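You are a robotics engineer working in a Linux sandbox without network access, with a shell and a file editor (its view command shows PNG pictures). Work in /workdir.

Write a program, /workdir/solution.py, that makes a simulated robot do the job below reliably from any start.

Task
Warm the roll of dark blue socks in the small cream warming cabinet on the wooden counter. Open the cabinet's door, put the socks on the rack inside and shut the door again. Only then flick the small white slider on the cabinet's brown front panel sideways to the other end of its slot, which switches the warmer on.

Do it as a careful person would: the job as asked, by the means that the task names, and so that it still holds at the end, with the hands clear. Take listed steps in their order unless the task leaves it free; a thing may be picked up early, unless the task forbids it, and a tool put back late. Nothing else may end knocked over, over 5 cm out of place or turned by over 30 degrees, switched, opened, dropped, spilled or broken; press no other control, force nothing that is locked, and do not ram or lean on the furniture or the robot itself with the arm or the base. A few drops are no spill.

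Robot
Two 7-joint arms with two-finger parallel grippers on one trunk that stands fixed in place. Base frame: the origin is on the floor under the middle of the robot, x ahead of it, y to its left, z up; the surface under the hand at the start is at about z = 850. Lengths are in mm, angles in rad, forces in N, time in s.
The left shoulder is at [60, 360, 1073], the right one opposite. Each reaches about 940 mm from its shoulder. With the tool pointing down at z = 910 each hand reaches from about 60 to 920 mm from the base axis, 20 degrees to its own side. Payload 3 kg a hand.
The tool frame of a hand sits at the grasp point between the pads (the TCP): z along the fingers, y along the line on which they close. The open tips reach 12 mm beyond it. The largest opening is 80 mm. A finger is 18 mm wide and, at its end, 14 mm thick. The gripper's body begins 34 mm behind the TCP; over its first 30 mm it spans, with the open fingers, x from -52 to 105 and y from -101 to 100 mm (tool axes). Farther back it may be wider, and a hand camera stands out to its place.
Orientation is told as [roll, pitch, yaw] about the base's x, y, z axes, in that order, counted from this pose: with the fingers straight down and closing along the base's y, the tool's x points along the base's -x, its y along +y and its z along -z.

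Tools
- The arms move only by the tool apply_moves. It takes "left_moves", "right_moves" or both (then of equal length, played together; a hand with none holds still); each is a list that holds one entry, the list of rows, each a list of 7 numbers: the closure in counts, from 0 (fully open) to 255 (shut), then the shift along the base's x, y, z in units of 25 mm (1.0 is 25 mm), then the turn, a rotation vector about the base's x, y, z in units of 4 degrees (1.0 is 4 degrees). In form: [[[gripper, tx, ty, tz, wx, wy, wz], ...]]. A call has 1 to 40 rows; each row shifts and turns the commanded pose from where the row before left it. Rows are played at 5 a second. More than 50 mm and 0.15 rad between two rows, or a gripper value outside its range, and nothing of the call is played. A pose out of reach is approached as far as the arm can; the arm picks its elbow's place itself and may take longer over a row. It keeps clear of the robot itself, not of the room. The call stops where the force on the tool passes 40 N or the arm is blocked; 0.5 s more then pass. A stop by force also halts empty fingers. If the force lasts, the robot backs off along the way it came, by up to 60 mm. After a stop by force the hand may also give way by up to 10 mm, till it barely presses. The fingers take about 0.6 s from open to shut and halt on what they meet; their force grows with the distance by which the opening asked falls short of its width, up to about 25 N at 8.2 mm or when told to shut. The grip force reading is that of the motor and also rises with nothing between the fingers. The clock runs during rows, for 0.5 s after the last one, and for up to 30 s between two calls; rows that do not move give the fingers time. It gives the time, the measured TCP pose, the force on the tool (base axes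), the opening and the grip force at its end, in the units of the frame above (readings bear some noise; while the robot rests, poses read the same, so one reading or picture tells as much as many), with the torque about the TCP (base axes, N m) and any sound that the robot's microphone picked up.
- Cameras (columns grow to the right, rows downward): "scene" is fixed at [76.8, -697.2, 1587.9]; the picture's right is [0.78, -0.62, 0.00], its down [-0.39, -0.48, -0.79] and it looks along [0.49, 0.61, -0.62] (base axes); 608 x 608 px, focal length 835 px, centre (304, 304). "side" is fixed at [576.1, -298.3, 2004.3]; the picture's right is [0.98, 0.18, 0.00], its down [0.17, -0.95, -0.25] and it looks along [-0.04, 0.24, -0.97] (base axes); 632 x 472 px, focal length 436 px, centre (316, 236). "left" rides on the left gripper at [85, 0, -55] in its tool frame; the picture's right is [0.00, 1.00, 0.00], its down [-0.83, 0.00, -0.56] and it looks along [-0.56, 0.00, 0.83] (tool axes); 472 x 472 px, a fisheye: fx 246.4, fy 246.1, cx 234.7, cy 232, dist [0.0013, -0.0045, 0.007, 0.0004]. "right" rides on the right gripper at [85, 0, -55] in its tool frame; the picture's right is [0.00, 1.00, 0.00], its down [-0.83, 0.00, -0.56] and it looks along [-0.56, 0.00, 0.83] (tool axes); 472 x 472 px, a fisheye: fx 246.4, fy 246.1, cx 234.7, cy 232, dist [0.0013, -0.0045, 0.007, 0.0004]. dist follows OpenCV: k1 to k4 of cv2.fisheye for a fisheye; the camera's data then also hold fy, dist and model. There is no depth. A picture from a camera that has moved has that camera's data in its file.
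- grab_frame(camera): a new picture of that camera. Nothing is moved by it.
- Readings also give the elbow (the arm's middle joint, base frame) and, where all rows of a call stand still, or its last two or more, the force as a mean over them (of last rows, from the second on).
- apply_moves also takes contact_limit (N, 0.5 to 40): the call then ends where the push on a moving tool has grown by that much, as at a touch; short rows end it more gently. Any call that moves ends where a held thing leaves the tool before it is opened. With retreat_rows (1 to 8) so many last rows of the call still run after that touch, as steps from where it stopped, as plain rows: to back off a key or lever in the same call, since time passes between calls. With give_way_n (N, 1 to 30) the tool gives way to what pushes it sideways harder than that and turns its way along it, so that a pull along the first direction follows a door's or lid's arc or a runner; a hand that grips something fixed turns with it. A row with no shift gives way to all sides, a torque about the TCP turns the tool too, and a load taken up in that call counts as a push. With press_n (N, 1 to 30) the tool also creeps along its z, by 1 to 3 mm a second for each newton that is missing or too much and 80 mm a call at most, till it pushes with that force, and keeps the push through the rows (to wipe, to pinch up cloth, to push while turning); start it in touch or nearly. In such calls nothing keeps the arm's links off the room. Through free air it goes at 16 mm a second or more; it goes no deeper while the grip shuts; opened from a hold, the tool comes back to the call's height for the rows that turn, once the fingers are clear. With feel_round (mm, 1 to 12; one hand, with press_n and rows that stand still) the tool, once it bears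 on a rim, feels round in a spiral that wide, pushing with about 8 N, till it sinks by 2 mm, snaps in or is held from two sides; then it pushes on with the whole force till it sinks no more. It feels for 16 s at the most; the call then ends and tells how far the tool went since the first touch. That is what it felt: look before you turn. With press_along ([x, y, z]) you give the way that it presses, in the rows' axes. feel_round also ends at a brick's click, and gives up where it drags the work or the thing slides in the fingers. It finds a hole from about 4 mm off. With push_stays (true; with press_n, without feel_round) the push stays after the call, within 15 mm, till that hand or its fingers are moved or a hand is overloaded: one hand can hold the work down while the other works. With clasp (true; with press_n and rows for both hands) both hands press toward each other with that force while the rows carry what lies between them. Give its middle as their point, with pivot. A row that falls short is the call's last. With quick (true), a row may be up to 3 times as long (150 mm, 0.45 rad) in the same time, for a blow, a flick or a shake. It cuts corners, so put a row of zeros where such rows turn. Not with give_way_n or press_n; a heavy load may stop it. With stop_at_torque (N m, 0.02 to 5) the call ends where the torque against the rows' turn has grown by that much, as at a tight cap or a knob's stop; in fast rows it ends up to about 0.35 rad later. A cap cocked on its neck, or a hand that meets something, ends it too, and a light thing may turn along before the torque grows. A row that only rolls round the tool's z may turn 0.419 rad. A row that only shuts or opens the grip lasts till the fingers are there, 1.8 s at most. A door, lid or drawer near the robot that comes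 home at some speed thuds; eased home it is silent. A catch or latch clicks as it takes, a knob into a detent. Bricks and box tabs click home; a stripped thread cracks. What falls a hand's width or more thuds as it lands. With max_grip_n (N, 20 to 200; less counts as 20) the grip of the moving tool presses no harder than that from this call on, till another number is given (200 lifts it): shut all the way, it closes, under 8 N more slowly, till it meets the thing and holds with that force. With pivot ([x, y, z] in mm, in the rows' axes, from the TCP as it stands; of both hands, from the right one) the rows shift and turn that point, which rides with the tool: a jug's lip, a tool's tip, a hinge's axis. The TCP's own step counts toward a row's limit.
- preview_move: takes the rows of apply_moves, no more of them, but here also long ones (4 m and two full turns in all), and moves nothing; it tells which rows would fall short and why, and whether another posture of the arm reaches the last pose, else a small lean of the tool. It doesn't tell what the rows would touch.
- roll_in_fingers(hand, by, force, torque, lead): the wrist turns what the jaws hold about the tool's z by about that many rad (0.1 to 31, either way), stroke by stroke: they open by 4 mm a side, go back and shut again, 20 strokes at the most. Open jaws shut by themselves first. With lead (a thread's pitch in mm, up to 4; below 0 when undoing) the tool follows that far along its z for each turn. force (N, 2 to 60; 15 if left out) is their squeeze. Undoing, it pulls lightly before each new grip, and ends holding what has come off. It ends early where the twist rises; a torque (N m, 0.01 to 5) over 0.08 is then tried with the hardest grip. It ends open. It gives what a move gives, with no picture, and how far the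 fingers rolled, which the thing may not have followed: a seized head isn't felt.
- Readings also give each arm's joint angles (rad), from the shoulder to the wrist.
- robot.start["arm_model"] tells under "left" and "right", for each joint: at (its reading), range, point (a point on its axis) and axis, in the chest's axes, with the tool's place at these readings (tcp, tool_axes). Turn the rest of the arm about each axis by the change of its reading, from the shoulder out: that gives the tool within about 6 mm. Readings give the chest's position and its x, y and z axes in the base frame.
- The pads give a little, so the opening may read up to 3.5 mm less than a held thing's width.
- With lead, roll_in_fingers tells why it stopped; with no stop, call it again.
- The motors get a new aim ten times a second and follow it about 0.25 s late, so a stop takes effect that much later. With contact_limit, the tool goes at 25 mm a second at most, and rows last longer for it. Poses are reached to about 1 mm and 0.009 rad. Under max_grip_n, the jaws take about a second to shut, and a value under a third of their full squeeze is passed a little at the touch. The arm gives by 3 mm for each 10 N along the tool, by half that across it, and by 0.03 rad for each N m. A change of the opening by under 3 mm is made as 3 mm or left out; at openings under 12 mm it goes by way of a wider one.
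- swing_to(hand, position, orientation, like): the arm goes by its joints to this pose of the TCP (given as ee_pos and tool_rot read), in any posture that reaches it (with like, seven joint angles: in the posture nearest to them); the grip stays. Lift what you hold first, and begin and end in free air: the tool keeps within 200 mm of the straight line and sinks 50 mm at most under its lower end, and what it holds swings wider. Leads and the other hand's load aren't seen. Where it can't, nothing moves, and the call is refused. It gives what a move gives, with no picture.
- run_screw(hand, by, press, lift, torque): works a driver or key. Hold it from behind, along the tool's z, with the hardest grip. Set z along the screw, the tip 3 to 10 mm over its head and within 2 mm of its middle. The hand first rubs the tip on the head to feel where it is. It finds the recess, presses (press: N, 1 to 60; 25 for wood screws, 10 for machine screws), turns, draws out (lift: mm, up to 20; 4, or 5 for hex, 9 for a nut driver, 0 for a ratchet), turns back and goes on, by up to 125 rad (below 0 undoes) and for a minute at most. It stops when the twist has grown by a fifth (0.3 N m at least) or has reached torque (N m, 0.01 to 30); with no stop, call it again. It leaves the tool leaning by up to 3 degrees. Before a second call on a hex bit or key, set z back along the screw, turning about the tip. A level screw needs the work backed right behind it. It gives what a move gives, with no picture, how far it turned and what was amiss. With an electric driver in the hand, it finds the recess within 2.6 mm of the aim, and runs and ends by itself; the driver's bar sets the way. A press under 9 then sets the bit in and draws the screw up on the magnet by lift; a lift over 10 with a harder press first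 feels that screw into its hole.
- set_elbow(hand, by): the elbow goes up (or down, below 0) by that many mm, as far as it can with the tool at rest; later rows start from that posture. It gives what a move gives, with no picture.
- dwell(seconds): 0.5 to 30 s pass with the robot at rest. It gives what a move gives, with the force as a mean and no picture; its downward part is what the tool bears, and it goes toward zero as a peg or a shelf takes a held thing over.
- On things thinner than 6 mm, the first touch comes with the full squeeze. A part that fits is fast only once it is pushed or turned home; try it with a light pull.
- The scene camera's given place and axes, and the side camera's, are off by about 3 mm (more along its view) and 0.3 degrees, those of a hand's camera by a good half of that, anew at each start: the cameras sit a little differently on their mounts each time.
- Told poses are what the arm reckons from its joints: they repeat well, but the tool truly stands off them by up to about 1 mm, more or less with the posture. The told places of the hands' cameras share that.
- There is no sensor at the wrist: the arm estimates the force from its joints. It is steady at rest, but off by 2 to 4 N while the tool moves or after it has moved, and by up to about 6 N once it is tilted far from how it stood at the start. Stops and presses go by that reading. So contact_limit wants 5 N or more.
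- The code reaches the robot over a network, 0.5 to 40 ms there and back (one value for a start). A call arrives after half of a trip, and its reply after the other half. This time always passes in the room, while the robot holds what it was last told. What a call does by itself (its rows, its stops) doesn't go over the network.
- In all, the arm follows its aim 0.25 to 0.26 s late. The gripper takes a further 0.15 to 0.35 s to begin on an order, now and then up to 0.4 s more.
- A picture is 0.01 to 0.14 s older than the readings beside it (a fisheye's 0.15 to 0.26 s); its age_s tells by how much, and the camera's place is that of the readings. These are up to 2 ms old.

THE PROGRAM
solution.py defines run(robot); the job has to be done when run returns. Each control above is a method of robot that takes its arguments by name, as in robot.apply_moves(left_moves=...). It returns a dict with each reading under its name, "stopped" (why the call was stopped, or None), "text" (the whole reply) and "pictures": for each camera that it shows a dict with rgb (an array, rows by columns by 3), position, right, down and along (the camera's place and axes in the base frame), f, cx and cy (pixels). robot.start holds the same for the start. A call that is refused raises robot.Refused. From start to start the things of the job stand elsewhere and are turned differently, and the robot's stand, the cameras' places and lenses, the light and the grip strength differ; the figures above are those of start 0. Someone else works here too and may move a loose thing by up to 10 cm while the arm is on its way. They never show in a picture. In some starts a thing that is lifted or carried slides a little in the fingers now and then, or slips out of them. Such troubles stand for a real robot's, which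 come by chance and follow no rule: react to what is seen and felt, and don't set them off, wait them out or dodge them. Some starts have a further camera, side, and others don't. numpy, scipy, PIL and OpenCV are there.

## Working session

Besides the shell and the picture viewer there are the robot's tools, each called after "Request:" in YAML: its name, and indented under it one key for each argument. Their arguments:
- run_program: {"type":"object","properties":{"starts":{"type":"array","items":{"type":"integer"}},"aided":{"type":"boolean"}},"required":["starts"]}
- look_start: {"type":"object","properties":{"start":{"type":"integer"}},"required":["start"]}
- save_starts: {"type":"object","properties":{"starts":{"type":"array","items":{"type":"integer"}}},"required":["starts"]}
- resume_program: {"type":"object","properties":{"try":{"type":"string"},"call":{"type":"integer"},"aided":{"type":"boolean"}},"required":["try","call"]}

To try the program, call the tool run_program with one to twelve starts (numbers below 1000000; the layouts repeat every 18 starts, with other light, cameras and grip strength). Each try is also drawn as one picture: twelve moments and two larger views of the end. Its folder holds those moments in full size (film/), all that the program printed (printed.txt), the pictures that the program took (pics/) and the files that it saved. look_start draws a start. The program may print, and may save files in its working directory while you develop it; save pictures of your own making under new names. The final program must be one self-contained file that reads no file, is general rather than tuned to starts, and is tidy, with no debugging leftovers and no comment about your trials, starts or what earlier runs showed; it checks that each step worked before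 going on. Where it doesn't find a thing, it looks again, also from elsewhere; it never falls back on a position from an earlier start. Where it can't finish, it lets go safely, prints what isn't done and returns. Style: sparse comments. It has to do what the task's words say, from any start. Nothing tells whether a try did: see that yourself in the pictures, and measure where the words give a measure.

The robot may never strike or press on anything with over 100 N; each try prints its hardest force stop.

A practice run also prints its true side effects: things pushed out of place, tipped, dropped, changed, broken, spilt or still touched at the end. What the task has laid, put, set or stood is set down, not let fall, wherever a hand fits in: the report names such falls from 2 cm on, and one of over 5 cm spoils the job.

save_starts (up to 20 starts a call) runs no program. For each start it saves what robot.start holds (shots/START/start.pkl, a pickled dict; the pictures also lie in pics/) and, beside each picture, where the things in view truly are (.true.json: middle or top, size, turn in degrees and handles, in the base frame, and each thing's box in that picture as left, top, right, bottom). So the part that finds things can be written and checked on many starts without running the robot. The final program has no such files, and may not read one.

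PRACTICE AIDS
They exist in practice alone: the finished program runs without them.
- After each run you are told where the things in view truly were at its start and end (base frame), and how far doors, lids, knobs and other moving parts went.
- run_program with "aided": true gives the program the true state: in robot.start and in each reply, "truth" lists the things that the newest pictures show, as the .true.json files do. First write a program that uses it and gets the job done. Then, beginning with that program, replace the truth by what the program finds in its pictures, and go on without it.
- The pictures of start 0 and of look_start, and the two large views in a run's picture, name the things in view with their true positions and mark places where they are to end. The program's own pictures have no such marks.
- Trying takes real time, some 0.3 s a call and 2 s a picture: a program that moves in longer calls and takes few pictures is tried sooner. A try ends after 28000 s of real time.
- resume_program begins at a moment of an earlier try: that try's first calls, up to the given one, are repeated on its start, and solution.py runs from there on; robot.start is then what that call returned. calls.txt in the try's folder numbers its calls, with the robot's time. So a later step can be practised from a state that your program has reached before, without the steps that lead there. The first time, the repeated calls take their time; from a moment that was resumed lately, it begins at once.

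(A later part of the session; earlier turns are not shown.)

Request:
run_program:
  starts: [126,127,128,129,130,131,132,133,134,135]
  aided: false

```text
start 126: the program ran to its end; ended at 189 s after 103 calls; force stops 0; side effects: none; picture: runs/027_start126/film.png
truly, at the start (base frame, mm): towel warmer door middle [740.0, 84.0, 971.0], turned to 0.0 degrees (shut 0.0, open 105.0); rolled socks middle [643.0, -358.0, 880.0], turned 108.0 degrees; towel warmer switch middle [725.0, -103.0, 960.0], slid to 0.0 (shut 0.0, open 14.0); green hot towel middle [663.0, -513.0, 853.0], its own corners [[591.0, -424.0, 853.0], [575.0, -580.0, 853.0], [731.0, -599.0, 853.0], [747.0, -442.0, 853.0]], 100% lying open; rechargeable battery middle [840.0, -520.0, 874.0], turned -180.0 degrees; towel warmer middle [866.0, 45.0, 965.0], turned -90.0 degrees; battery charger middle [923.0, -420.0, 874.0], turned -90.0 degrees; rechargeable battery middle [840.0, -560.0, 874.0], turned -180.0 degrees
truly, at the end (base frame, mm): towel warmer door middle [740.0, 84.0, 971.0], turned to 0.0 degrees (shut 0.0, open 105.0); towel warmer switch middle [725.0, -117.0, 960.0], slid to 14.0 (shut 0.0, open 14.0); green hot towel middle [663.0, -513.0, 853.0], its own corners [[591.0, -424.0, 853.0], [575.0, -580.0, 853.0], [731.0, -599.0, 853.0], [747.0, -442.0, 853.0]], 100% lying open; rinsing cup middle [670.0, -760.0, 894.0], turned 180.0 degrees
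truly, parts that move: towel warmer door turns from 0 (shut) to 105 (open) degrees: 0 at the start, 0 to 90.1 on the way, 0 at the end; towel warmer switch slides from 0 (shut) to 14 (open) mm: 0 at the start, 0 to 14 on the way, 14 at the end; hanging peg turns from -35 (shut) to 35 (open) degrees: -0 at the start, -0 to -0 on the way, -0 at the end; sock frame peg turns from 0 (shut) to 30 (open) degrees: -0 at the start, -0 to -0 on the way, -0 at the end; hanging peg turns from -35 (shut) to 35 (open) degrees: -0 at the start, -0 to -0 on the way, -0 at the end; sock frame peg turns from 0 (shut) to 30 (open) degrees: -0 at the start, -0 to -0 on the way, -0 at the end
Done: the socks are on the rack, the door is shut and the warmer is on.

start 127: the program ran to its end; ended at 217 s after 122 calls; force stops 0; side effects: none; picture: runs/027_start127/film.png
truly, at the start (base frame, mm): towel warmer door middle [865.0, -181.0, 971.0], turned to 0.0 degrees (shut 0.0, open 105.0); rolled socks middle [650.0, -482.0, 880.0], turned -10.0 degrees; towel warmer switch middle [722.0, -302.0, 960.0], slid to 0.0 (shut 0.0, open 14.0); green hot towel middle [389.0, -548.0, 853.0], its own corners [[401.0, -435.0, 853.0], [279.0, -534.0, 853.0], [376.0, -657.0, 853.0], [498.0, -558.0, 853.0]], 100% lying open; starch bottle middle [767.0, -600.0, 1460.0], turned -133.0 degrees; starch bottle middle [826.0, -541.0, 1460.0], turned -122.0 degrees
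truly, at the end (base frame, mm): towel warmer door middle [865.0, -181.0, 971.0], turned to 0.0 degrees (shut 0.0, open 105.0); towel warmer switch middle [712.0, -312.0, 960.0], slid to 14.0 (shut 0.0, open 14.0)
truly, parts that move: towel warmer door turns from 0 (shut) to 105 (open) degrees: 0 at the start, 0 to 90.2 on the way, 0 at the end; towel warmer switch slides from 0 (shut) to 14 (open) mm: 0 at the start, 0 to 14 on the way, 14 at the end
Done: the socks are on the rack, the door is shut and the warmer is on.

start 128: the program ran to its end; ended at 174 s after 99 calls; force stops 0; side effects: none; picture: runs/027_start128/film.png
truly, at the start (base frame, mm): towel warmer door middle [865.0, -393.0, 971.0], turned to 0.0 degrees (shut 0.0, open 105.0); rolled socks middle [495.0, -585.0, 880.0], turned -60.0 degrees; towel warmer switch middle [722.0, -514.0, 960.0], slid to 0.0 (shut 0.0, open 14.0)
truly, at the end (base frame, mm): towel warmer door middle [865.0, -393.0, 971.0], turned to 0.0 degrees (shut 0.0, open 105.0); towel warmer switch middle [712.0, -524.0, 960.0], slid to 14.0 (shut 0.0, open 14.0)
truly, parts that move: towel warmer door turns from 0 (shut) to 105 (open) degrees: 0 at the start, 0 to 80 on the way, 0 at the end; towel warmer switch slides from 0 (shut) to 14 (open) mm: 0 at the start, 0 to 14 on the way, 14 at the end; second linen door turns from 0 (shut) to 105 (open) degrees: 0 at the start, 0 to 0 on the way, 0 at the end
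Done: the socks are on the rack, the door is shut and the warmer is on.

start 129: the program ran to its end; ended at 192 s after 109 calls; force stops 0; side effects: none; picture: runs/027_start129/film.png
truly, at the start (base frame, mm): towel warmer door middle [740.0, 84.0, 971.0], turned to 0.0 degrees (shut 0.0, open 105.0); rolled socks middle [789.0, -261.0, 880.0], turned -140.0 degrees; towel warmer switch middle [724.0, -103.0, 960.0], slid to 0.0 (shut 0.0, open 14.0); towel warmer middle [866.0, 45.0, 965.0], turned -90.0 degrees; green hot towel middle [663.0, -513.0, 853.0], its own corners [[591.0, -424.0, 853.0], [575.0, -581.0, 853.0], [731.0, -599.0, 853.0], [747.0, -443.0, 853.0]], 100% lying open; wool wash refill pouch middle [969.0, 218.0, 1460.0], turned -90.0 degrees
truly, at the end (base frame, mm): towel warmer door middle [740.0, 84.0, 971.0], turned to 0.0 degrees (shut 0.0, open 105.0); towel warmer switch middle [724.0, -117.0, 960.0], slid to 14.0 (shut 0.0, open 14.0)
truly, parts that move: towel warmer door turns from 0 (shut) to 105 (open) degrees: 0 at the start, 0 to 90.4 on the way, 0 at the end; towel warmer switch slides from 0 (shut) to 14 (open) mm: 0 at the start, 0 to 14 on the way, 14 at the end; hanging peg turns from -35 (shut) to 35 (open) degrees: -0 at the start, -0 to -0 on the way, -0 at the end; sock frame peg turns from 0 (shut) to 30 (open) degrees: -0 at the start, -0 to -0 on the way, -0 at the end
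Done: the socks are on the rack, the door is shut and the warmer is on.

start 130: the program ran to its end; ended at 206 s after 117 calls; force stops 0; side effects: none; picture: runs/027_start130/film.png
truly, at the start (base frame, mm): towel warmer door middle [676.0, -54.0, 971.0], turned to 0.0 degrees (shut 0.0, open 105.0); rolled socks middle [852.0, -389.0, 880.0], turned -171.0 degrees; towel warmer switch middle [797.0, -197.0, 960.0], slid to 0.0 (shut 0.0, open 14.0); towel warmer middle [793.0, 8.0, 965.0], turned -45.0 degrees
truly, at the end (base frame, mm): towel warmer door middle [676.0, -54.0, 971.0], turned to 0.0 degrees (shut 0.0, open 105.0); towel warmer switch middle [807.0, -207.0, 960.0], slid to 14.0 (shut 0.0, open 14.0)
truly, parts that move: towel warmer door turns from 0 (shut) to 105 (open) degrees: 0 at the start, 0 to 90.2 on the way, 0 at the end; towel warmer switch slides from 0 (shut) to 14 (open) mm: 0 at the start, 0 to 14 on the way, 14 at the end; second linen door turns from 0 (shut) to 105 (open) degrees: 0 at the start, 0 to 0 on the way, 0 at the end; hanging peg turns from -35 (shut) to 35 (open) degrees: -0 at the start, -0 to -0 on the way, -0 at the end; sock frame peg turns from 0 (shut) to 30 (open) degrees: -0 at the start, -0 to -0 on the way, -0 at the end; hanging peg turns from -35 (shut) to 35 (open) degrees: -0 at the start, -0 to -0 on the way, -0 at the end; sock frame peg turns from 0 (shut) to 30 (open) degrees: -0 at the start, -0 to -0 on the way, -0 at the end; hanging peg turns from -35 (shut) to 35 (open) degrees: -0 at the start, -0 to -0 on the way, -0 at the end
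Done: the socks are on the rack, the door is shut and the warmer is on.

start 131: the program ran to its end; ended at 191 s after 110 calls; force stops 0; side effects: none; picture: runs/027_start131/film.png
truly, at the start (base frame, mm): towel warmer door middle [740.0, 184.0, 971.0], turned to 0.0 degrees (shut 0.0, open 105.0); rolled socks middle [695.0, -196.0, 880.0], turned -21.0 degrees; towel warmer switch middle [724.0, -3.0, 960.0], slid to 0.0 (shut 0.0, open 14.0); green hot towel middle [663.0, -413.0, 853.0], its own corners [[591.0, -324.0, 853.0], [575.0, -481.0, 853.0], [731.0, -499.0, 853.0], [747.0, -343.0, 853.0]], 100% lying open
truly, at the end (base frame, mm): towel warmer door middle [740.0, 184.0, 971.0], turned to 0.0 degrees (shut 0.0, open 105.0); towel warmer switch middle [724.0, -17.0, 960.0], slid to 14.0 (shut 0.0, open 14.0); green hot towel middle [663.0, -413.0, 853.0], its own corners [[591.0, -324.0, 853.0], [575.0, -481.0, 853.0], [731.0, -499.0, 853.0], [747.0, -343.0, 853.0]], 100% lying open; rinsing cup middle [670.0, -660.0, 894.0], turned 180.0 degrees
truly, parts that move: towel warmer door turns from 0 (shut) to 105 (open) degrees: 0 at the start, 0 to 90.1 on the way, 0 at the end; towel warmer switch slides from 0 (shut) to 14 (open) mm: 0 at the start, 0 to 14 on the way, 14 at the end
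Done: the socks are on the rack, the door is shut and the warmer is on.

start 132: the program ran to its end; ended at 261 s after 147 calls; force stops 0; side effects: none; picture: runs/027_start132/film.png
truly, at the start (base frame, mm): towel warmer door middle [740.0, 184.0, 971.0], turned to 0.0 degrees (shut 0.0, open 105.0); rolled socks middle [610.0, -255.0, 880.0], turned 105.0 degrees; towel warmer switch middle [724.0, -3.0, 960.0], slid to 0.0 (shut 0.0, open 14.0); towel warmer middle [866.0, 145.0, 965.0], turned -90.0 degrees; green hot towel middle [663.0, -413.0, 853.0], its own corners [[591.0, -324.0, 853.0], [575.0, -481.0, 853.0], [731.0, -499.0, 853.0], [747.0, -343.0, 853.0]], 100% lying open
truly, at the end (base frame, mm): towel warmer door middle [740.0, 184.0, 971.0], turned to 0.0 degrees (shut 0.0, open 105.0); towel warmer switch middle [724.0, -17.0, 960.0], slid to 14.0 (shut 0.0, open 14.0); green hot towel middle [663.0, -413.0, 853.0], its own corners [[591.0, -324.0, 853.0], [575.0, -481.0, 853.0], [731.0, -499.0, 853.0], [747.0, -343.0, 853.0]], 100% lying open; rinsing cup middle [670.0, -660.0, 894.0], turned 180.0 degrees
truly, parts that move: towel warmer door turns from 0 (shut) to 105 (open) degrees: 0 at the start, 0 to 90.5 on the way, 0 at the end; towel warmer switch slides from 0 (shut) to 14 (open) mm: 0 at the start, 0 to 14 on the way, 14 at the end
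Done: the socks are on the rack, the door is shut and the warmer is on.

start 133: the program ran to its end; ended at 232 s after 128 calls; force stops 0; side effects: none; picture: runs/027_start133/film.png
truly, at the start (base frame, mm): towel warmer door middle [740.0, 234.0, 971.0], turned to 0.0 degrees (shut 0.0, open 105.0); rolled socks middle [742.0, -179.0, 880.0], turned 110.0 degrees; towel warmer switch middle [725.0, 47.0, 960.0], slid to 0.0 (shut 0.0, open 14.0); towel warmer middle [866.0, 195.0, 965.0], turned -90.0 degrees
truly, at the end (base frame, mm): towel warmer door middle [740.0, 234.0, 971.0], turned to 0.0 degrees (shut 0.0, open 105.0); towel warmer switch middle [725.0, 33.0, 960.0], slid to 14.0 (shut 0.0, open 14.0); green hot towel middle [663.0, -363.0, 853.0], its own corners [[591.0, -274.0, 853.0], [575.0, -430.0, 853.0], [731.0, -449.0, 853.0], [747.0, -292.0, 853.0]], 100% lying open
truly, parts that move: towel warmer door turns from 0 (shut) to 105 (open) degrees: 0 at the start, 0 to 90.1 on the way, 0 at the end; towel warmer switch slides from 0 (shut) to 14 (open) mm: 0 at the start, 0 to 14 on the way, 14 at the end
Done: the socks are on the rack, the door is shut and the warmer is on.

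start 134: the program ran to its end; ended at 189 s after 107 calls; force stops 0; side effects: none; picture: runs/027_start134/film.png
truly, at the start (base frame, mm): towel warmer door middle [690.0, 434.0, 971.0], turned to 0.0 degrees (shut 0.0, open 105.0); rolled socks middle [627.0, 54.0, 880.0], turned 34.0 degrees; towel warmer switch middle [675.0, 247.0, 960.0], slid to 0.0 (shut 0.0, open 14.0); green hot towel middle [613.0, -163.0, 853.0], its own corners [[541.0, -74.0, 853.0], [525.0, -230.0, 853.0], [681.0, -249.0, 853.0], [697.0, -93.0, 853.0]], 100% lying open; rechargeable battery middle [790.0, -170.0, 874.0], turned 180.0 degrees; rechargeable battery middle [790.0, -210.0, 874.0], turned 180.0 degrees
truly, at the end (base frame, mm): towel warmer door middle [690.0, 434.0, 971.0], turned to 0.0 degrees (shut 0.0, open 105.0); towel warmer switch middle [675.0, 233.0, 960.0], slid to 14.0 (shut 0.0, open 14.0); spray bottle trigger middle [600.0, -614.0, 1075.0], turned to -0.0 degrees (shut 0.0, open 20.0); spray bottle middle [600.0, -650.0, 985.0], turned -90.0 degrees
truly, parts that move: towel warmer door turns from 0 (shut) to 105 (open) degrees: 0 at the start, 0 to 90.3 on the way, 0 at the end; towel warmer switch slides from 0 (shut) to 14 (open) mm: 0 at the start, 0 to 14 on the way, 14 at the end; refill pump slides from 0 (shut) to 30 (open) mm: -0 at the start, -0 to -0 on the way, -0 at the end; spray bottle trigger turns from 0 (shut) to 20 (open) degrees: -0 at the start, -0 to -0 on the way, -0 at the end
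Done: the socks are on the rack, the door is shut and the warmer is on.

start 135: the program ran to its end; ended at 202 s after 113 calls; force stops 0; side effects: none; picture: runs/027_start135/film.png
truly, at the start (base frame, mm): towel warmer door middle [740.0, 84.0, 971.0], turned to 0.0 degrees (shut 0.0, open 105.0); rolled socks middle [792.0, -312.0, 880.0], turned -26.0 degrees; towel warmer switch middle [725.0, -103.0, 960.0], slid to 0.0 (shut 0.0, open 14.0); towel warmer middle [866.0, 45.0, 965.0], turned -90.0 degrees
truly, at the end (base frame, mm): towel warmer door middle [739.0, 84.0, 971.0], turned to 0.0 degrees (shut 0.0, open 105.0); towel warmer switch middle [724.0, -117.0, 960.0], slid to 14.0 (shut 0.0, open 14.0); green hot towel middle [663.0, -513.0, 853.0], its own corners [[591.0, -424.0, 853.0], [575.0, -580.0, 853.0], [731.0, -599.0, 853.0], [747.0, -442.0, 853.0]], 100% lying open; rinsing cup middle [670.0, -760.0, 894.0], turned 180.0 degrees; rechargeable battery middle [840.0, -520.0, 874.0], turned -180.0 degrees
truly, parts that move: towel warmer door turns from 0 (shut) to 105 (open) degrees: 0 at the start, 0 to 90.4 on the way, 0 at the end; towel warmer switch slides from 0 (shut) to 14 (open) mm: 0 at the start, 0 to 14 on the way, 14 at the end
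Done: the socks are on the rack, the door is shut and the warmer is on.
```

```bash
cd /workdir && cat dev/racks.py && OMP_NUM_THREADS=1 python3 dev/racks.py 027; ls runs/027_start126; for s in 126 127 128 129 130 131 132 133 134 135; do echo "== $s"; cat runs/027_start$s/printed.txt; done; diff solution.py /tmp/final_v2.py && echo SAME
```

```text
# montage: for each try, the loading hand's picture from the look after the last grip of the roll
import sys, glob, numpy as np, cv2, os
tiles = []
for d in sorted(sum((glob.glob(f'/workdir/runs/{p}_*') for p in sys.argv[1:]), [])):
    pics = []
    for f in sorted(glob.glob(d + '/pics/*.png')):
        if 'left' not in f and 'right' not in f: continue
        im = cv2.imread(f); L = np.log(cv2.GaussianBlur(im, (0, 0), 1).astype(float) + 8)
        m = ((L[..., 0] - L[..., 1] > 0.3) & (L[..., 1] - L[..., 2] > 0.03))[150:380, 150:320]
        pics.append((int(os.path.basename(f)[:3]), m.sum(), f))
    big = [p for p in pics if p[1] > 6000]
    if not big: continue
    n, _, g = big[-1]; f = next(p[2] for p in pics if p[0] > n and p[2][-8:] == g[-8:])
    im = cv2.imread(f)[0:300, 86:386]; im = (255 * (im / 255) ** 0.6).astype(np.uint8)
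    cv2.putText(im, d.split('_')[-1] + ' ' + os.path.basename(f)[:-4], (4, 290), 0, 0.5, (0, 255, 255), 1); tiles.append(im)
while len(tiles) % 5: tiles.append(np.zeros_like(tiles[0]))
cv2.imwrite('/workdir/pics/racks.png', np.vstack([np.hstack(tiles[i:i + 5]) for i in range(0, len(tiles), 5)]))
calls.txt
film
film.png
pics
printed.txt
solution.py
== 126
Done: the socks are on the rack, the door is shut and the warmer is on.
== 127
Done: the socks are on the rack, the door is shut and the warmer is on.
== 128
Done: the socks are on the rack, the door is shut and the warmer is on.
== 129
Done: the socks are on the rack, the door is shut and the warmer is on.
== 130
Done: the socks are on the rack, the door is shut and the warmer is on.
== 131
Done: the socks are on the rack, the door is shut and the warmer is on.
== 132
Done: the socks are on the rack, the door is shut and the warmer is on.
== 133
Done: the socks are on the rack, the door is shut and the warmer is on.
== 134
Done: the socks are on the rack, the door is shut and the warmer is on.
== 135
Done: the socks are on the rack, the door is shut and the warmer is on.
SAME
```

```bash
cd /workdir && sed -n 420,900p solution.py
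```

```text
RAKES = [list(itertools.product(range(-90, 121, 15), tilts, (False, True))) for tilts in ((20, 35), (50, 65))]


def slider_path(cabinet, knob, goal, option):
    """Put the open fingers round the knob, push it sideways to the goal, and draw back."""
    slant, tilt, camera_up = option
    axes = aim(cabinet.yaw + rad(slant), rad(tilt), camera_up)
    reach = 12 * np.sin(rad(tilt)) + 9 * np.cos(rad(tilt)) + 30 * abs(np.sin(rad(slant)))
    start = np.array([-4 - reach, knob, SLIDER_Z + 4 * np.cos(rad(tilt))])
    end = start + (0, goal - knob + np.sign(goal - knob) * (30 - KNOB_WIDTH) / 2, 0)
    back = cabinet.axes.T @ axes[:, 2]
    stops = [start - 60 * back, start - 25 * back, start, end, end - 25 * back, end - 60 * back]
    return [(cabinet.to_base(stop), axes, 30, 0.0) for stop in stops]


FLICKS = list(itertools.product((-5, 0, 5), (62, 72, 80, 88), (False, True)))


def lookout_path(cabinet, door, target, option):
    """A single pose whose hand camera is aimed at the target (cabinet frame)."""
    heading, dip, distance, camera_up = option
    axes = aim(cabinet.yaw + rad(heading), rad(90 - dip + (34 if camera_up else -34)), camera_up)
    eye = cabinet.to_base(target) - distance * axes @ HAND_CAMERA_ALONG
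    return [(eye - axes @ HAND_CAMERA, axes, 80, door)]


LOOKOUTS = list(itertools.product((-30, 0, 30), (35, 55), (300, 400), (False, True)))


class View:
    """A picture with its camera, and the spheres of the robot that may hide things in it."""

    def __init__(self, picture, centres, radii):
        self.data, self.eye = picture, np.array(picture["position"], float)
        self.axes = np.array([picture["right"], picture["down"], picture["along"]], float)
        self.fisheye = picture.get("model") == "fisheye"
        self.rgb = np.asarray(picture["rgb"], np.float32)
        self.log = np.log(cv2.GaussianBlur(self.rgb, (0, 0), 0.7) + 8)
        height, width = self.rgb.shape[:2]
        columns, rows = np.meshgrid(np.arange(width), np.arange(height))
        self.rays = self.ray(columns, rows).astype(np.float32)
        self.free = np.ones((height, width), bool)
        if self.fisheye:
            self.free = self.rays @ self.axes[2] > np.cos(1.0)
        for centre, radius in zip(centres - self.eye, radii):
            distance = np.linalg.norm(centre)
            if distance > radius + 16:
                self.free &= self.rays @ centre.astype(np.float32) < np.sqrt(distance ** 2 - (radius + 2) ** 2)
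        self.free[[0, -1]] = self.free[:, [0, -1]] = False

    def doubt(self, point):
        """How far the camera's mounting may shift the point, as a vector along each of the camera's axes."""
        across = np.hypot(3, rad(0.3) * np.linalg.norm(point - self.eye))
        return (0.55 if self.fisheye else 1) * np.array([[across], [across], [6]]) * self.axes

    def bend(self, angle):
        return 1 + sum(k * angle ** (2 * n + 2) for n, k in enumerate(self.data["dist"]))

    def project(self, points):
        x, y, z = np.moveaxis((points - self.eye) @ self.axes.T, -1, 0)
        scale = 1 / np.maximum(z, 1e-3)
        if self.fisheye:
            radius = np.hypot(x, y) + 1e-9
            angle = np.arctan2(radius, z)
            scale = angle * self.bend(np.minimum(angle, 1.5)) / radius
        data = self.data
        return np.stack([data["cx"] + data["f"] * x * scale, data["cy"] + data.get("fy", data["f"]) * y * scale], -1)

    def ray(self, column, row):
        data = self.data
        x, y = (column - data["cx"]) / data["f"], (row - data["cy"]) / data.get("fy", data["f"])
        z = np.ones_like(x)
        if self.fisheye:
            radius = angle = np.hypot(x, y) + 1e-9
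            for _ in range(4):
                angle = radius / self.bend(angle)
            z = radius / np.tan(angle)
        rays = np.stack([x, y, z], -1) @ self.axes
        return rays / np.linalg.norm(rays, axis=-1, keepdims=True)

    @staticmethod
    def nearest(image, pixels):
        column = np.clip(np.rint(pixels[..., 0]), 0, image.shape[1] - 1).astype(int)
        return image[np.clip(np.rint(pixels[..., 1]), 0, image.shape[0] - 1).astype(int), column]

    @staticmethod
    def smooth(image, pixels):
        return ndimage.map_coordinates(image, [pixels[..., 1], pixels[..., 0]], order=1, mode="nearest")


def box_entry(eye, offsets, box):
    """The share of each offset after which its ray from the eye enters the box; inf if it misses."""
    low, high = ((np.array(corner) - eye) / np.where(offsets == 0, 1e-9, offsets) for corner in box)
    enter, leave = np.minimum(low, high).max(-1), np.maximum(low, high).min(-1)
    return np.where((enter < leave) & (enter > 0), enter, np.inf)


def grid(*axes):
    return np.array(list(itertools.product(*axes)), float)


FRONT, TOP, RIGHT = (-1, 0, 0), (0, 0, 1), (0, -1, 0)
# Mean and spread of log(R/G), log(G/B) and log(G).
COLOURS = {"cream": ((0.06, 0.11, 5.25), (0.08, 0.08, 0.4)),
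           "brown": ((0.44, 0.46, 4.05), (0.09, 0.12, 0.5)),
           "wood": ((0.31, 0.49, 4.85), (0.07, 0.08, 0.35))}
PATCHES = (("cream", FRONT, 1, grid([0], [-15, -110, -200, -295], [880, 970, 1062])),
           ("cream", TOP, 1, grid([30, 130, 240], [-15, -150, -295], [1080])),
           ("brown", FRONT, 2, grid([2], [-322, -376], [920, 995, 1066])),
           ("brown", TOP, 2, grid([15, 130, 240], [-322, -376], [1080])),
           ("brown", RIGHT, 1, grid([20, 130, 240], [-388], [880, 1060])),
           ("wood", TOP, 1, grid([-45, -160], [40, -100, -240, -380], [850])))


def locate_cabinet(views):
    """Rough places of the shut cabinet by its colours, likeliest first."""
    maps = []
    for view in views:
        features = np.dstack([view.log[..., 0] - view.log[..., 1], view.log[..., 1] - view.log[..., 2],
                              view.log[..., 1]])
        maps.append({name: view.free * (2 * np.exp(-(((features - mean) / spread) ** 2).sum(-1) / 6) - 0.8)
                     for name, (mean, spread) in COLOURS.items()})

    def score(spots, yaw):
        axes, total = turn_z(yaw), np.zeros(len(spots))
        origins = np.c_[spots, np.zeros(len(spots))] + axes @ (0, 250, 0)
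        for (view, likeness), (colour, normal, weight, points) in itertools.product(zip(views, maps), PATCHES):
            facing = ((view.eye - origins) @ axes - points[0]) @ normal > 30
            pixels = view.project(origins[facing, None] + points @ axes.T)
            total[facing] += weight * view.nearest(likeness[colour], pixels).sum(1)
        best = int(np.argmax(total))
        return total[best], spots[best], Frame(*origins[best, :2], yaw)

    spots = grid(np.arange(0, 1150, 25), np.arange(-1000, 1001, 25))
    coarse = sorted((score(spots, yaw) for yaw in rad(np.arange(-100, 101, 10))), key=lambda hit: -hit[0])
    around = grid(*[np.arange(-36, 37, 6)] * 2)
    fine = [max((score(spot + around, frame.yaw + change) for change in rad(np.arange(-6, 7, 2))),
                key=lambda hit: hit[0]) for _, spot, frame in coarse[:3]]
    return [frame for _, _, frame in sorted(fine, key=lambda hit: -hit[0])]


def edge(start, end, count, bright, normal, on_door=False, radius=0.0):
    """Rows of: point, direction, way to the brighter side, face normal, on the door, radius of a bar."""
    along = np.subtract(end, start) / np.linalg.norm(np.subtract(end, start))
    return [(*point, *along, *bright, *normal, on_door, radius) for point in np.linspace(start, end, count)]


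EDGES = np.array(
    edge((-0.7, -326, 1052), (-0.7, -371, 1052), 6, (0, 0, -1), FRONT)
    + edge((-0.7, -326, 1026), (-0.7, -371, 1026), 6, (0, 0, 1), FRONT)
    + edge((-0.7, -321.4, 1031), (-0.7, -321.4, 1047), 4, (0, -1, 0), FRONT)
    + edge((-0.7, -376.7, 1031), (-0.7, -376.7, 1047), 4, (0, 1, 0), FRONT)
    + edge((30, -308.8, 1078.5), (250, -308.8, 1078.5), 12, (0, 1, 0), TOP)
    + edge((18, -20, 1078.3), (18, -295, 1078.3), 12, (1, 0, 0), TOP)
    + edge((0.3, -12, 863.8), (0.3, -295, 863.8), 16, (0, 0, 1), FRONT, True)
    + edge((1, -306, 875), (1, -306, 1065), 12, (0, 1, 0), FRONT, True)
    + edge((0, -1.8, 875), (0, -1.8, 1065), 10, (0, -1, 0), FRONT, True)
    + edge((14.7, -20, 1076.5), (14.7, -295, 1076.5), 12, (-1, 0, 0), TOP, True)
    + edge(HANDLE - 32 * UP, HANDLE + 32 * UP, 6, (0, 1, 0), FRONT, True, 5)
    + edge(HANDLE - 32 * UP, HANDLE + 32 * UP, 6, (0, -1, 0), FRONT, True, 5))


def place_edges(state):
    """The edges' vectors in the base frame for state = (x, y, yaw, door angle, height error)."""
    vectors = EDGES[:, :12].reshape(-1, 4, 3)
    placed = np.where(EDGES[:, 12, None, None] > 0, vectors @ turn_z(state[2] - state[3]).T,
                      vectors @ turn_z(state[2]).T)
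    placed[:, 0] += (state[0], state[1], state[4])
    return placed.transpose(1, 0, 2)


def hidden(eye, points, cabinet, door, boxes=(CABINET_BOX, PANEL_BOX)):
    solids = [(cabinet, box) for box in boxes] + [(cabinet.swung(door), DOOR_BOX)]
    return np.any([box_entry(frame.from_base(eye), (points - eye) @ frame.axes, box) < 1
                   for frame, box in solids], 0)


def match_edges(view, state, reach):
    """For each edge point in view: the step in brightness that lies within reach mm of it, if any."""
    points, along, bright, normal = place_edges(state)
    sight = view.eye - points
    distance = np.linalg.norm(sight, axis=1)
    across = np.cross(along, sight)
    across *= (np.sign((across * bright).sum(1)) / np.linalg.norm(across, axis=1).clip(1e-9))[:, None]
    rim = across * EDGES[:, 13:]
    pixels, tangent = view.project(points + rim), view.project(points + rim + along)
    way = view.project(points + rim + across) - pixels
    tangent = (tangent - pixels) / np.linalg.norm(tangent - pixels, axis=1).clip(1e-9)[:, None]
    way -= tangent * (way * tangent).sum(1)[:, None]
    scale = np.linalg.norm(way, axis=1).clip(1e-6)
    way /= scale[:, None]
    seen = (((sight * normal).sum(1) > 0.12 * distance) & view.nearest(view.free, pixels)
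            & ~hidden(view.eye, points + 3 * normal + 3 * bright, Frame(*state[:3]), state[3]))
    offsets = np.maximum(reach * scale, 2)[:, None] * np.linspace(-1, 1, 61)
    line = pixels[:, None] + offsets[..., None] * way[:, None]
    light, dark = (np.mean([view.smooth(view.rgb[..., 2], line + side * way[:, None] + k * tangent[:, None])
                            for k in (-1, 0, 1)], 0) for side in (1, -1))
    step = (light - dark) * view.nearest(view.free, line)
    best = np.argmax(step * (1 - 0.5 * np.linspace(-1, 1, 61) ** 2), 1)
    pick = np.arange(len(points)), best
    found = seen & (step[pick] > 6 + 0.08 * light[pick]) & (best > 0) & (best < 60)
    noise = 0.8 + 0.7 * distance / view.data["f"]
    return seen, found, rim, line[pick], way / scale[:, None], noise


def fit_cabinet(views, cabinet, door, reaches, yaw_spread=0.004, door_spread=1e-4):
    """Fit the cabinet's edges to the pictures, each camera being a little off its given place.

    Gives the cabinet's frame, the door's angle, how many edge points agree, and their share.
    """
    prior = np.array([*cabinet.origin[:2], cabinet.yaw, door])
    spread = np.array([reaches[0], reaches[0], yaw_spread, door_spread])
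    doubts = [view.doubt(cabinet.to_base(HANDLE)) for view in views]

    def states(change):
        shifts = [offset @ doubt for offset, doubt in zip(change[4:].reshape(-1, 3), doubts)]
        return [np.r_[prior + spread * change[:4] + (x, y, 0, 0), z] for x, y, z in shifts]

    def misses(change):
        return np.concatenate([(((view.project(place_edges(state)[0] + rim) - target) * way).sum(1) / noise)[found]
                               for view, state, (_, found, rim, target, way, noise)
                               in zip(views, states(change), matches)])

    def residuals(change):
        miss = misses(change)
        return np.r_[miss / np.sqrt(np.hypot(1, miss * 4 / reach)) / 2, change]

    best = np.zeros(4 + 3 * len(views))
    for reach in reaches:
        matches = [match_edges(view, state, reach) for view, state in zip(views, states(best))]
        best = optimize.least_squares(residuals, best, max_nfev=8, ftol=1e-3).x
    agreeing, (x, y, yaw, door) = int((np.abs(misses(best)) < 1.5).sum()), prior + spread * best[:4]
    return Frame(x, y, yaw), door, agreeing, agreeing / max(1, sum(match[0].sum() for match in matches))


def find_cabinet(views, guesses, least):
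    """The shut cabinet's frame, fitted from the guesses and from around them; None if too few edge points agree."""
    def fit_widely(frames):
        return [fit_cabinet(views, frame, 0, (25, 14, 8, 4, 3), 0.06) for frame in frames]

    def merit(fit):
        return fit[2] * fit[3] ** 2

    fits = [fit_cabinet(views, guesses[0], 0, (14, 8, 4, 3))] if len(guesses) == 1 else fit_widely(guesses)
    for _ in range(2):
        best, *_, share = max(fits, key=merit)
        if share < 0.85:
            fits += fit_widely(Frame(*best.to_base((x, y, 0))[:2], best.yaw + turn) for x, y, turn in NUDGES)
    best, _, agreeing, share = max(fits, key=merit)
    return best if agreeing >= least and share >= 0.7 else None


NUDGES = ((0, 0, 0), (20, 0, 0), (-20, 0, 0), (0, 20, 0), (0, -20, 0), (-20, 0, 0.08), (20, 0, -0.08))


def find_door(views, cabinet, felt):
    """The door's angle that its edges bear out best, or None if they bear out none well.

    Only angles near the one last felt are tried, since the rim of the open mouth looks much like a shut door.
    """
    def support(angle):
        matches = [match_edges(view, np.array([*cabinet.origin[:2], cabinet.yaw, angle, 0]), 7) for view in views]
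        return sum((2 * found - 1.0)[seen & (EDGES[:, 12] > 0)].sum() for seen, found, *_ in matches)

    angles = np.arange(max(0, felt - rad(33)), min(rad(106), felt + rad(33)), rad(1.5))
    supports = ndimage.gaussian_filter1d([support(angle) for angle in angles], 0.8)
    if supports.max() < 10:
        return None
    return max(0.0, fit_cabinet(views, cabinet, angles[np.argmax(supports)], (6, 4, 3), door_spread=0.03)[1])


def find_knob(view, cabinet):
    """Where along its slot the white knob stands, or None if it isn't seen."""
    places = np.arange(SLIDER_ENDS[1] - 18, SLIDER_ENDS[0] + 18, 0.5)
    pixels = view.project(cabinet.to_base(grid([KNOB_FRONT], places, SLIDER_Z + np.arange(-3, 4, 2))))
    white = view.smooth(view.rgb[..., 2], pixels).reshape(len(places), -1).mean(1)
    window = ndimage.uniform_filter1d(white, int(2 * KNOB_WIDTH))
    labels, _ = ndimage.label(white > (window.max() + np.percentile(white, 30)) / 2)
    knob = places[labels == max(1, labels[np.argmax(window)])]
    if window.max() < 1.6 * np.percentile(white, 30) or not 0.6 < len(knob) / 2 / KNOB_WIDTH < 1.6:
        return None
    return knob.mean()


class Socks(Frame):
    """The roll's middle, its heading and the rise of its axis."""

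    def __init__(self, x, y, z, yaw, pitch=0.0):
        super().__init__(x, y, yaw)
        self.middle, self.pitch = np.array([x, y, z]), pitch
        self.along = self.axes @ (np.cos(pitch), 0, np.sin(pitch))
        self.foot = z - (SOCKS_Z - COUNTER_Z) * np.cos(pitch) - (ROLL_HALF - ROLL_ROUND / 2) * abs(np.sin(pitch))

    def like(self, other):
        """The same lie, told with the heading that is nearer to the other's."""
        if np.cos(self.yaw - other.yaw) >= 0:
            return self
        return Socks(*self.middle, self.yaw + np.pi, -self.pitch)

    def distance(self, points):
        offset = points - self.middle
        axial = offset @ self.along
        radial = np.sqrt(np.maximum((offset ** 2).sum(-1) - axial ** 2, 0)) - ROLL_RADIUS + ROLL_ROUND
        axial = np.abs(axial) - ROLL_HALF + ROLL_ROUND
        return (np.hypot(np.maximum(radial, 0), np.maximum(axial, 0))
                + np.minimum(np.maximum(radial, axial), 0) - ROLL_ROUND)

    def ray_miss(self, eye, rays):
        depths = (rays @ (self.middle - eye))[:, None] + np.linspace(-52, 52, 35)
        return self.distance(eye + depths[..., None] * rays[:, None]).min(1)

    def share_in(self, view, mask):
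        inner = self.middle + grid(*[np.arange(-40, 41, 8)] * 3)
        return view.nearest(mask, view.project(inner[self.distance(inner) < -3])).mean()

    def still_in(self, view):
        """Whether the picture is dark and cold in colour where the roll should be; that holds in deep shade too."""
        red, blue = view.log[..., 0], view.log[..., 2]
        return self.share_in(view, (blue > red - 0.05) & (red < np.log(70))) > 0.85


def blue_patches(view):
    """Masks of the deep blue patches in a picture, with their parts that shade turns black but without reflections."""
    red, green, blue = np.moveaxis(view.log, -1, 0)
    blueness = blue - (red + green) / 2
    bluish = ndimage.binary_opening(blueness > 0.25)
    deep = bluish & (blue - green > 0.35) & (green - red > 0.08)
    black = view.free & (red < np.log(14)) & (blue > red - 0.1)
    labels, _ = ndimage.label(bluish | ndimage.binary_opening(black))
    for label in np.flatnonzero(np.bincount(labels[deep], minlength=1) > 25):
        mask = labels == label
        core = mask & bluish
        if deep[mask].sum() > 0.25 * core.sum():
            near = ndimage.distance_transform_edt(~core) < 0.3 * np.sqrt(core.sum())
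            pale = (blueness < 0.6 * np.median(blueness[core])) & (red > np.log(22))
            kept = ndimage.binary_dilation(ndimage.binary_opening(~pale & mask, iterations=2), iterations=2)
            yield ndimage.binary_fill_holes(mask & near & (kept if core.sum() > 1500 else True))


def sight_socks(view, cabinet):
    """The largest blue patch that could be the roll on the counter: area, rough place and mask."""
    found = []
    for mask in blue_patches(view):
        ray = view.rays[mask].mean(0)
        depth = (SOCKS_Z + 10 - view.eye[2]) / min(ray[2], -1e-6)
        place = view.eye + depth * ray
        area = mask.sum() * (depth / view.data["f"]) ** 2
        if box_distance(cabinet.from_base(place), COUNTER_BOX) < 75 and 500 < area < 14000:
            found.append((area, place, mask))
    return max(found, key=lambda hit: hit[0], default=None)


def outline(view, mask):
    contour = max(cv2.findContours(mask.astype(np.uint8), cv2.RETR_EXTERNAL, cv2.CHAIN_APPROX_NONE)[0], key=len)
    columns, rows = contour[::len(contour) // 60 + 1, 0].T
    return view.rays[rows, columns][view.free[rows, columns]].astype(float)


def find_socks(views, cabinet):
    """Fit the roll to its outlines. Gives it with the share of it that is seen, or (None, 0)."""
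    sights = [(view, *hit) for view in views for hit in [sight_socks(view, cabinet)] if hit]
    if not sights:
        return None, 0.0
    lead, _, place, mask = max(sights, key=lambda s: min(s[1], 4000) ** 2 / np.linalg.norm(s[2] - s[0].eye))
    outlines = [(view.eye, outline(view, patch), 1 + np.linalg.norm(spot - view.eye) / 150)
                for view, _, spot, patch in sights if np.linalg.norm(spot - place) < 90]
    ray = lead.rays[mask].mean(0)
    fits = []
    for rise, pitch, slack, oddity, place_needed in LIES:
        start = lead.eye + ray * (SOCKS_Z + rise - lead.eye[2]) / ray[2]
        if box_distance(cabinet.from_base(start), place_needed) > 0:
            continue

        def residuals(state):
            roll = Socks(*state)
            misses = np.concatenate([roll.ray_miss(eye, rays) / noise for eye, rays, noise in outlines])
            # An outline that runs inside the roll may be the edge of something in front of it.
            soft = misses / np.sqrt(np.hypot(1, misses) + np.minimum(misses, 0) ** 2 / 2)
            return np.r_[soft / 2, (state[2] - start[2]) / slack, (state[4] - pitch) * 60 / slack]

        for yaw in cabinet.yaw + rad((-55, 0, 55)):
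            fit = optimize.least_squares(residuals, (*start, yaw, pitch), x_scale=(1, 1, 1, 0.03, 0.03),
                                         max_nfev=20, ftol=1e-3)
            fits.append((fit.cost + oddity, Socks(*fit.x)))
    roll = min(fits, key=lambda fit: fit[0])[1]
    return roll, max(roll.share_in(view, patch) for view, _, _, patch in sights)


# Ways the roll may lie: rise over its height on the counter, pitch, slack in both, how unlikely it is, and where.
ANYWHERE = ((-3000, -3000, 0), (3000, 3000, 3000))
LIES = ((0, 0.0, 0.5, 0, ANYWHERE),  # on the counter
        (RACK_Z - COUNTER_Z, 0.0, 0.5, 0, ((8, -330, 0), (300, 0, 3000))),  # on the rack
        (13, 0.55, 4, 1, ((-50, -330, 0), (30, 0, 3000))),  # leaning on the sill
        (13, np.pi / 2, 0.5, 4, ANYWHERE))  # on end


class Body:
    """The robot's controls in terms of poses and postures."""

    def __init__(self, robot):
        self.robot, self.state = robot, robot.start
        self.arms = {hand: Arm(robot.start, hand) for hand in HANDS}
        self.closure, self.clicks, self.bumps = dict.fromkeys(HANDS, 0), 0, {hand: [] for hand in HANDS}
        self.commanded = {hand: self.pose(hand) for hand in HANDS}

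    def pose(self, hand):
        axes = Rotation.from_euler("xyz", self.state[hand + "_tool_rot"]).as_matrix() @ TOOL_DOWN
        return np.array(self.state[hand + "_ee_pos"], float), axes

    def joints(self, hand):
        return np.array(self.state[hand + "_joint angles"], float)

    def force(self, hand):
        return np.array(self.state[hand + "_contact_force"], float)

    def opening(self, hand):
        return float(self.state[hand + "_opening"])

    def grips(self, hand, least, most):
        return least < self.opening(hand) < most and self.state[hand + "_gripper_force"] > 4

    def spheres(self, hand):
        return self.arms[hand].spheres(self.joints(hand), self.opening(hand))

    def play(self, hand, rows, **options):
        self.state = self.robot.apply_moves(**{hand + "_moves": [np.array(rows, float).tolist()]}, **options)
        self.clicks += "click" in self.state["text"]
        if self.state["stopped"]:
            self.commanded[hand] = self.pose(hand)
        return not self.state["stopped"]

    def jaws(self, hand, opening):
        self.closure[hand] = round(255 * (1 - opening / 80))
        for _ in range(2):
            if self.play(hand, [[self.closure[hand], 0, 0, 0, 0, 0, 0]] * 3):
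                break

    def move(self, hand, poses, stride=20.0, **options):
        """Go through the poses; True if the last one was reached without a stop."""
        place, axes = self.commanded[hand]
        rows, reached = [], []
        for next_place, next_axes, *_ in poses:
            shift, turn = next_place - place, rotation_between(axes, next_axes)
            count = int(max(np.linalg.norm(shift), 250 * np.linalg.norm(turn)) / stride) + 1
            rows += [[self.closure[hand], *(shift / count / 25), *(turn / count / rad(4))]] * count
            reached += [(place + share * shift, Rotation.from_rotvec(share * turn).as_matrix() @ axes)
                        for share in np.arange(1, count + 1) / count]
            place, axes = next_place, next_axes
        for first in range(0, len(rows), 40):
            if not self.play(hand, rows[first:first + 40], **options):
                return False
            self.commanded[hand] = place, axes = reached[first:first + 40][-1]
            now, now_axes = self.pose(hand)
            if np.linalg.norm(now - place) > 14 or np.linalg.norm(rotation_between(now_axes, axes)) > 0.15:
                self.commanded[hand] = now, now_axes
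                return False
        return True

    def shift(self, hand, by, **options):
        place, axes = self.commanded[hand]
        return self.move(hand, [(place + by, axes)], **options)

    def draw_back(self, hand, distance):
        return self.shift(hand, -distance * self.commanded[hand][1][:, 2])

    def swing_to(self, hand, joints):
        place, axes = self.arms[hand].pose(joints)
        orientation = Rotation.from_matrix(axes[0] @ TOOL_DOWN).as_euler("xyz")
        try:
            self.state = self.robot.swing_to(hand=hand, position=place[0].tolist(),
                                             orientation=orientation.tolist(), like=joints.tolist())
        except self.robot.Refused:
            return False
        self.commanded[hand] = self.pose(hand)
        return not self.state["stopped"]

    def stray(self, hand, joints):
        """How far the arm's links are from where the posture has them."""
        arm = self.arms[hand]
```

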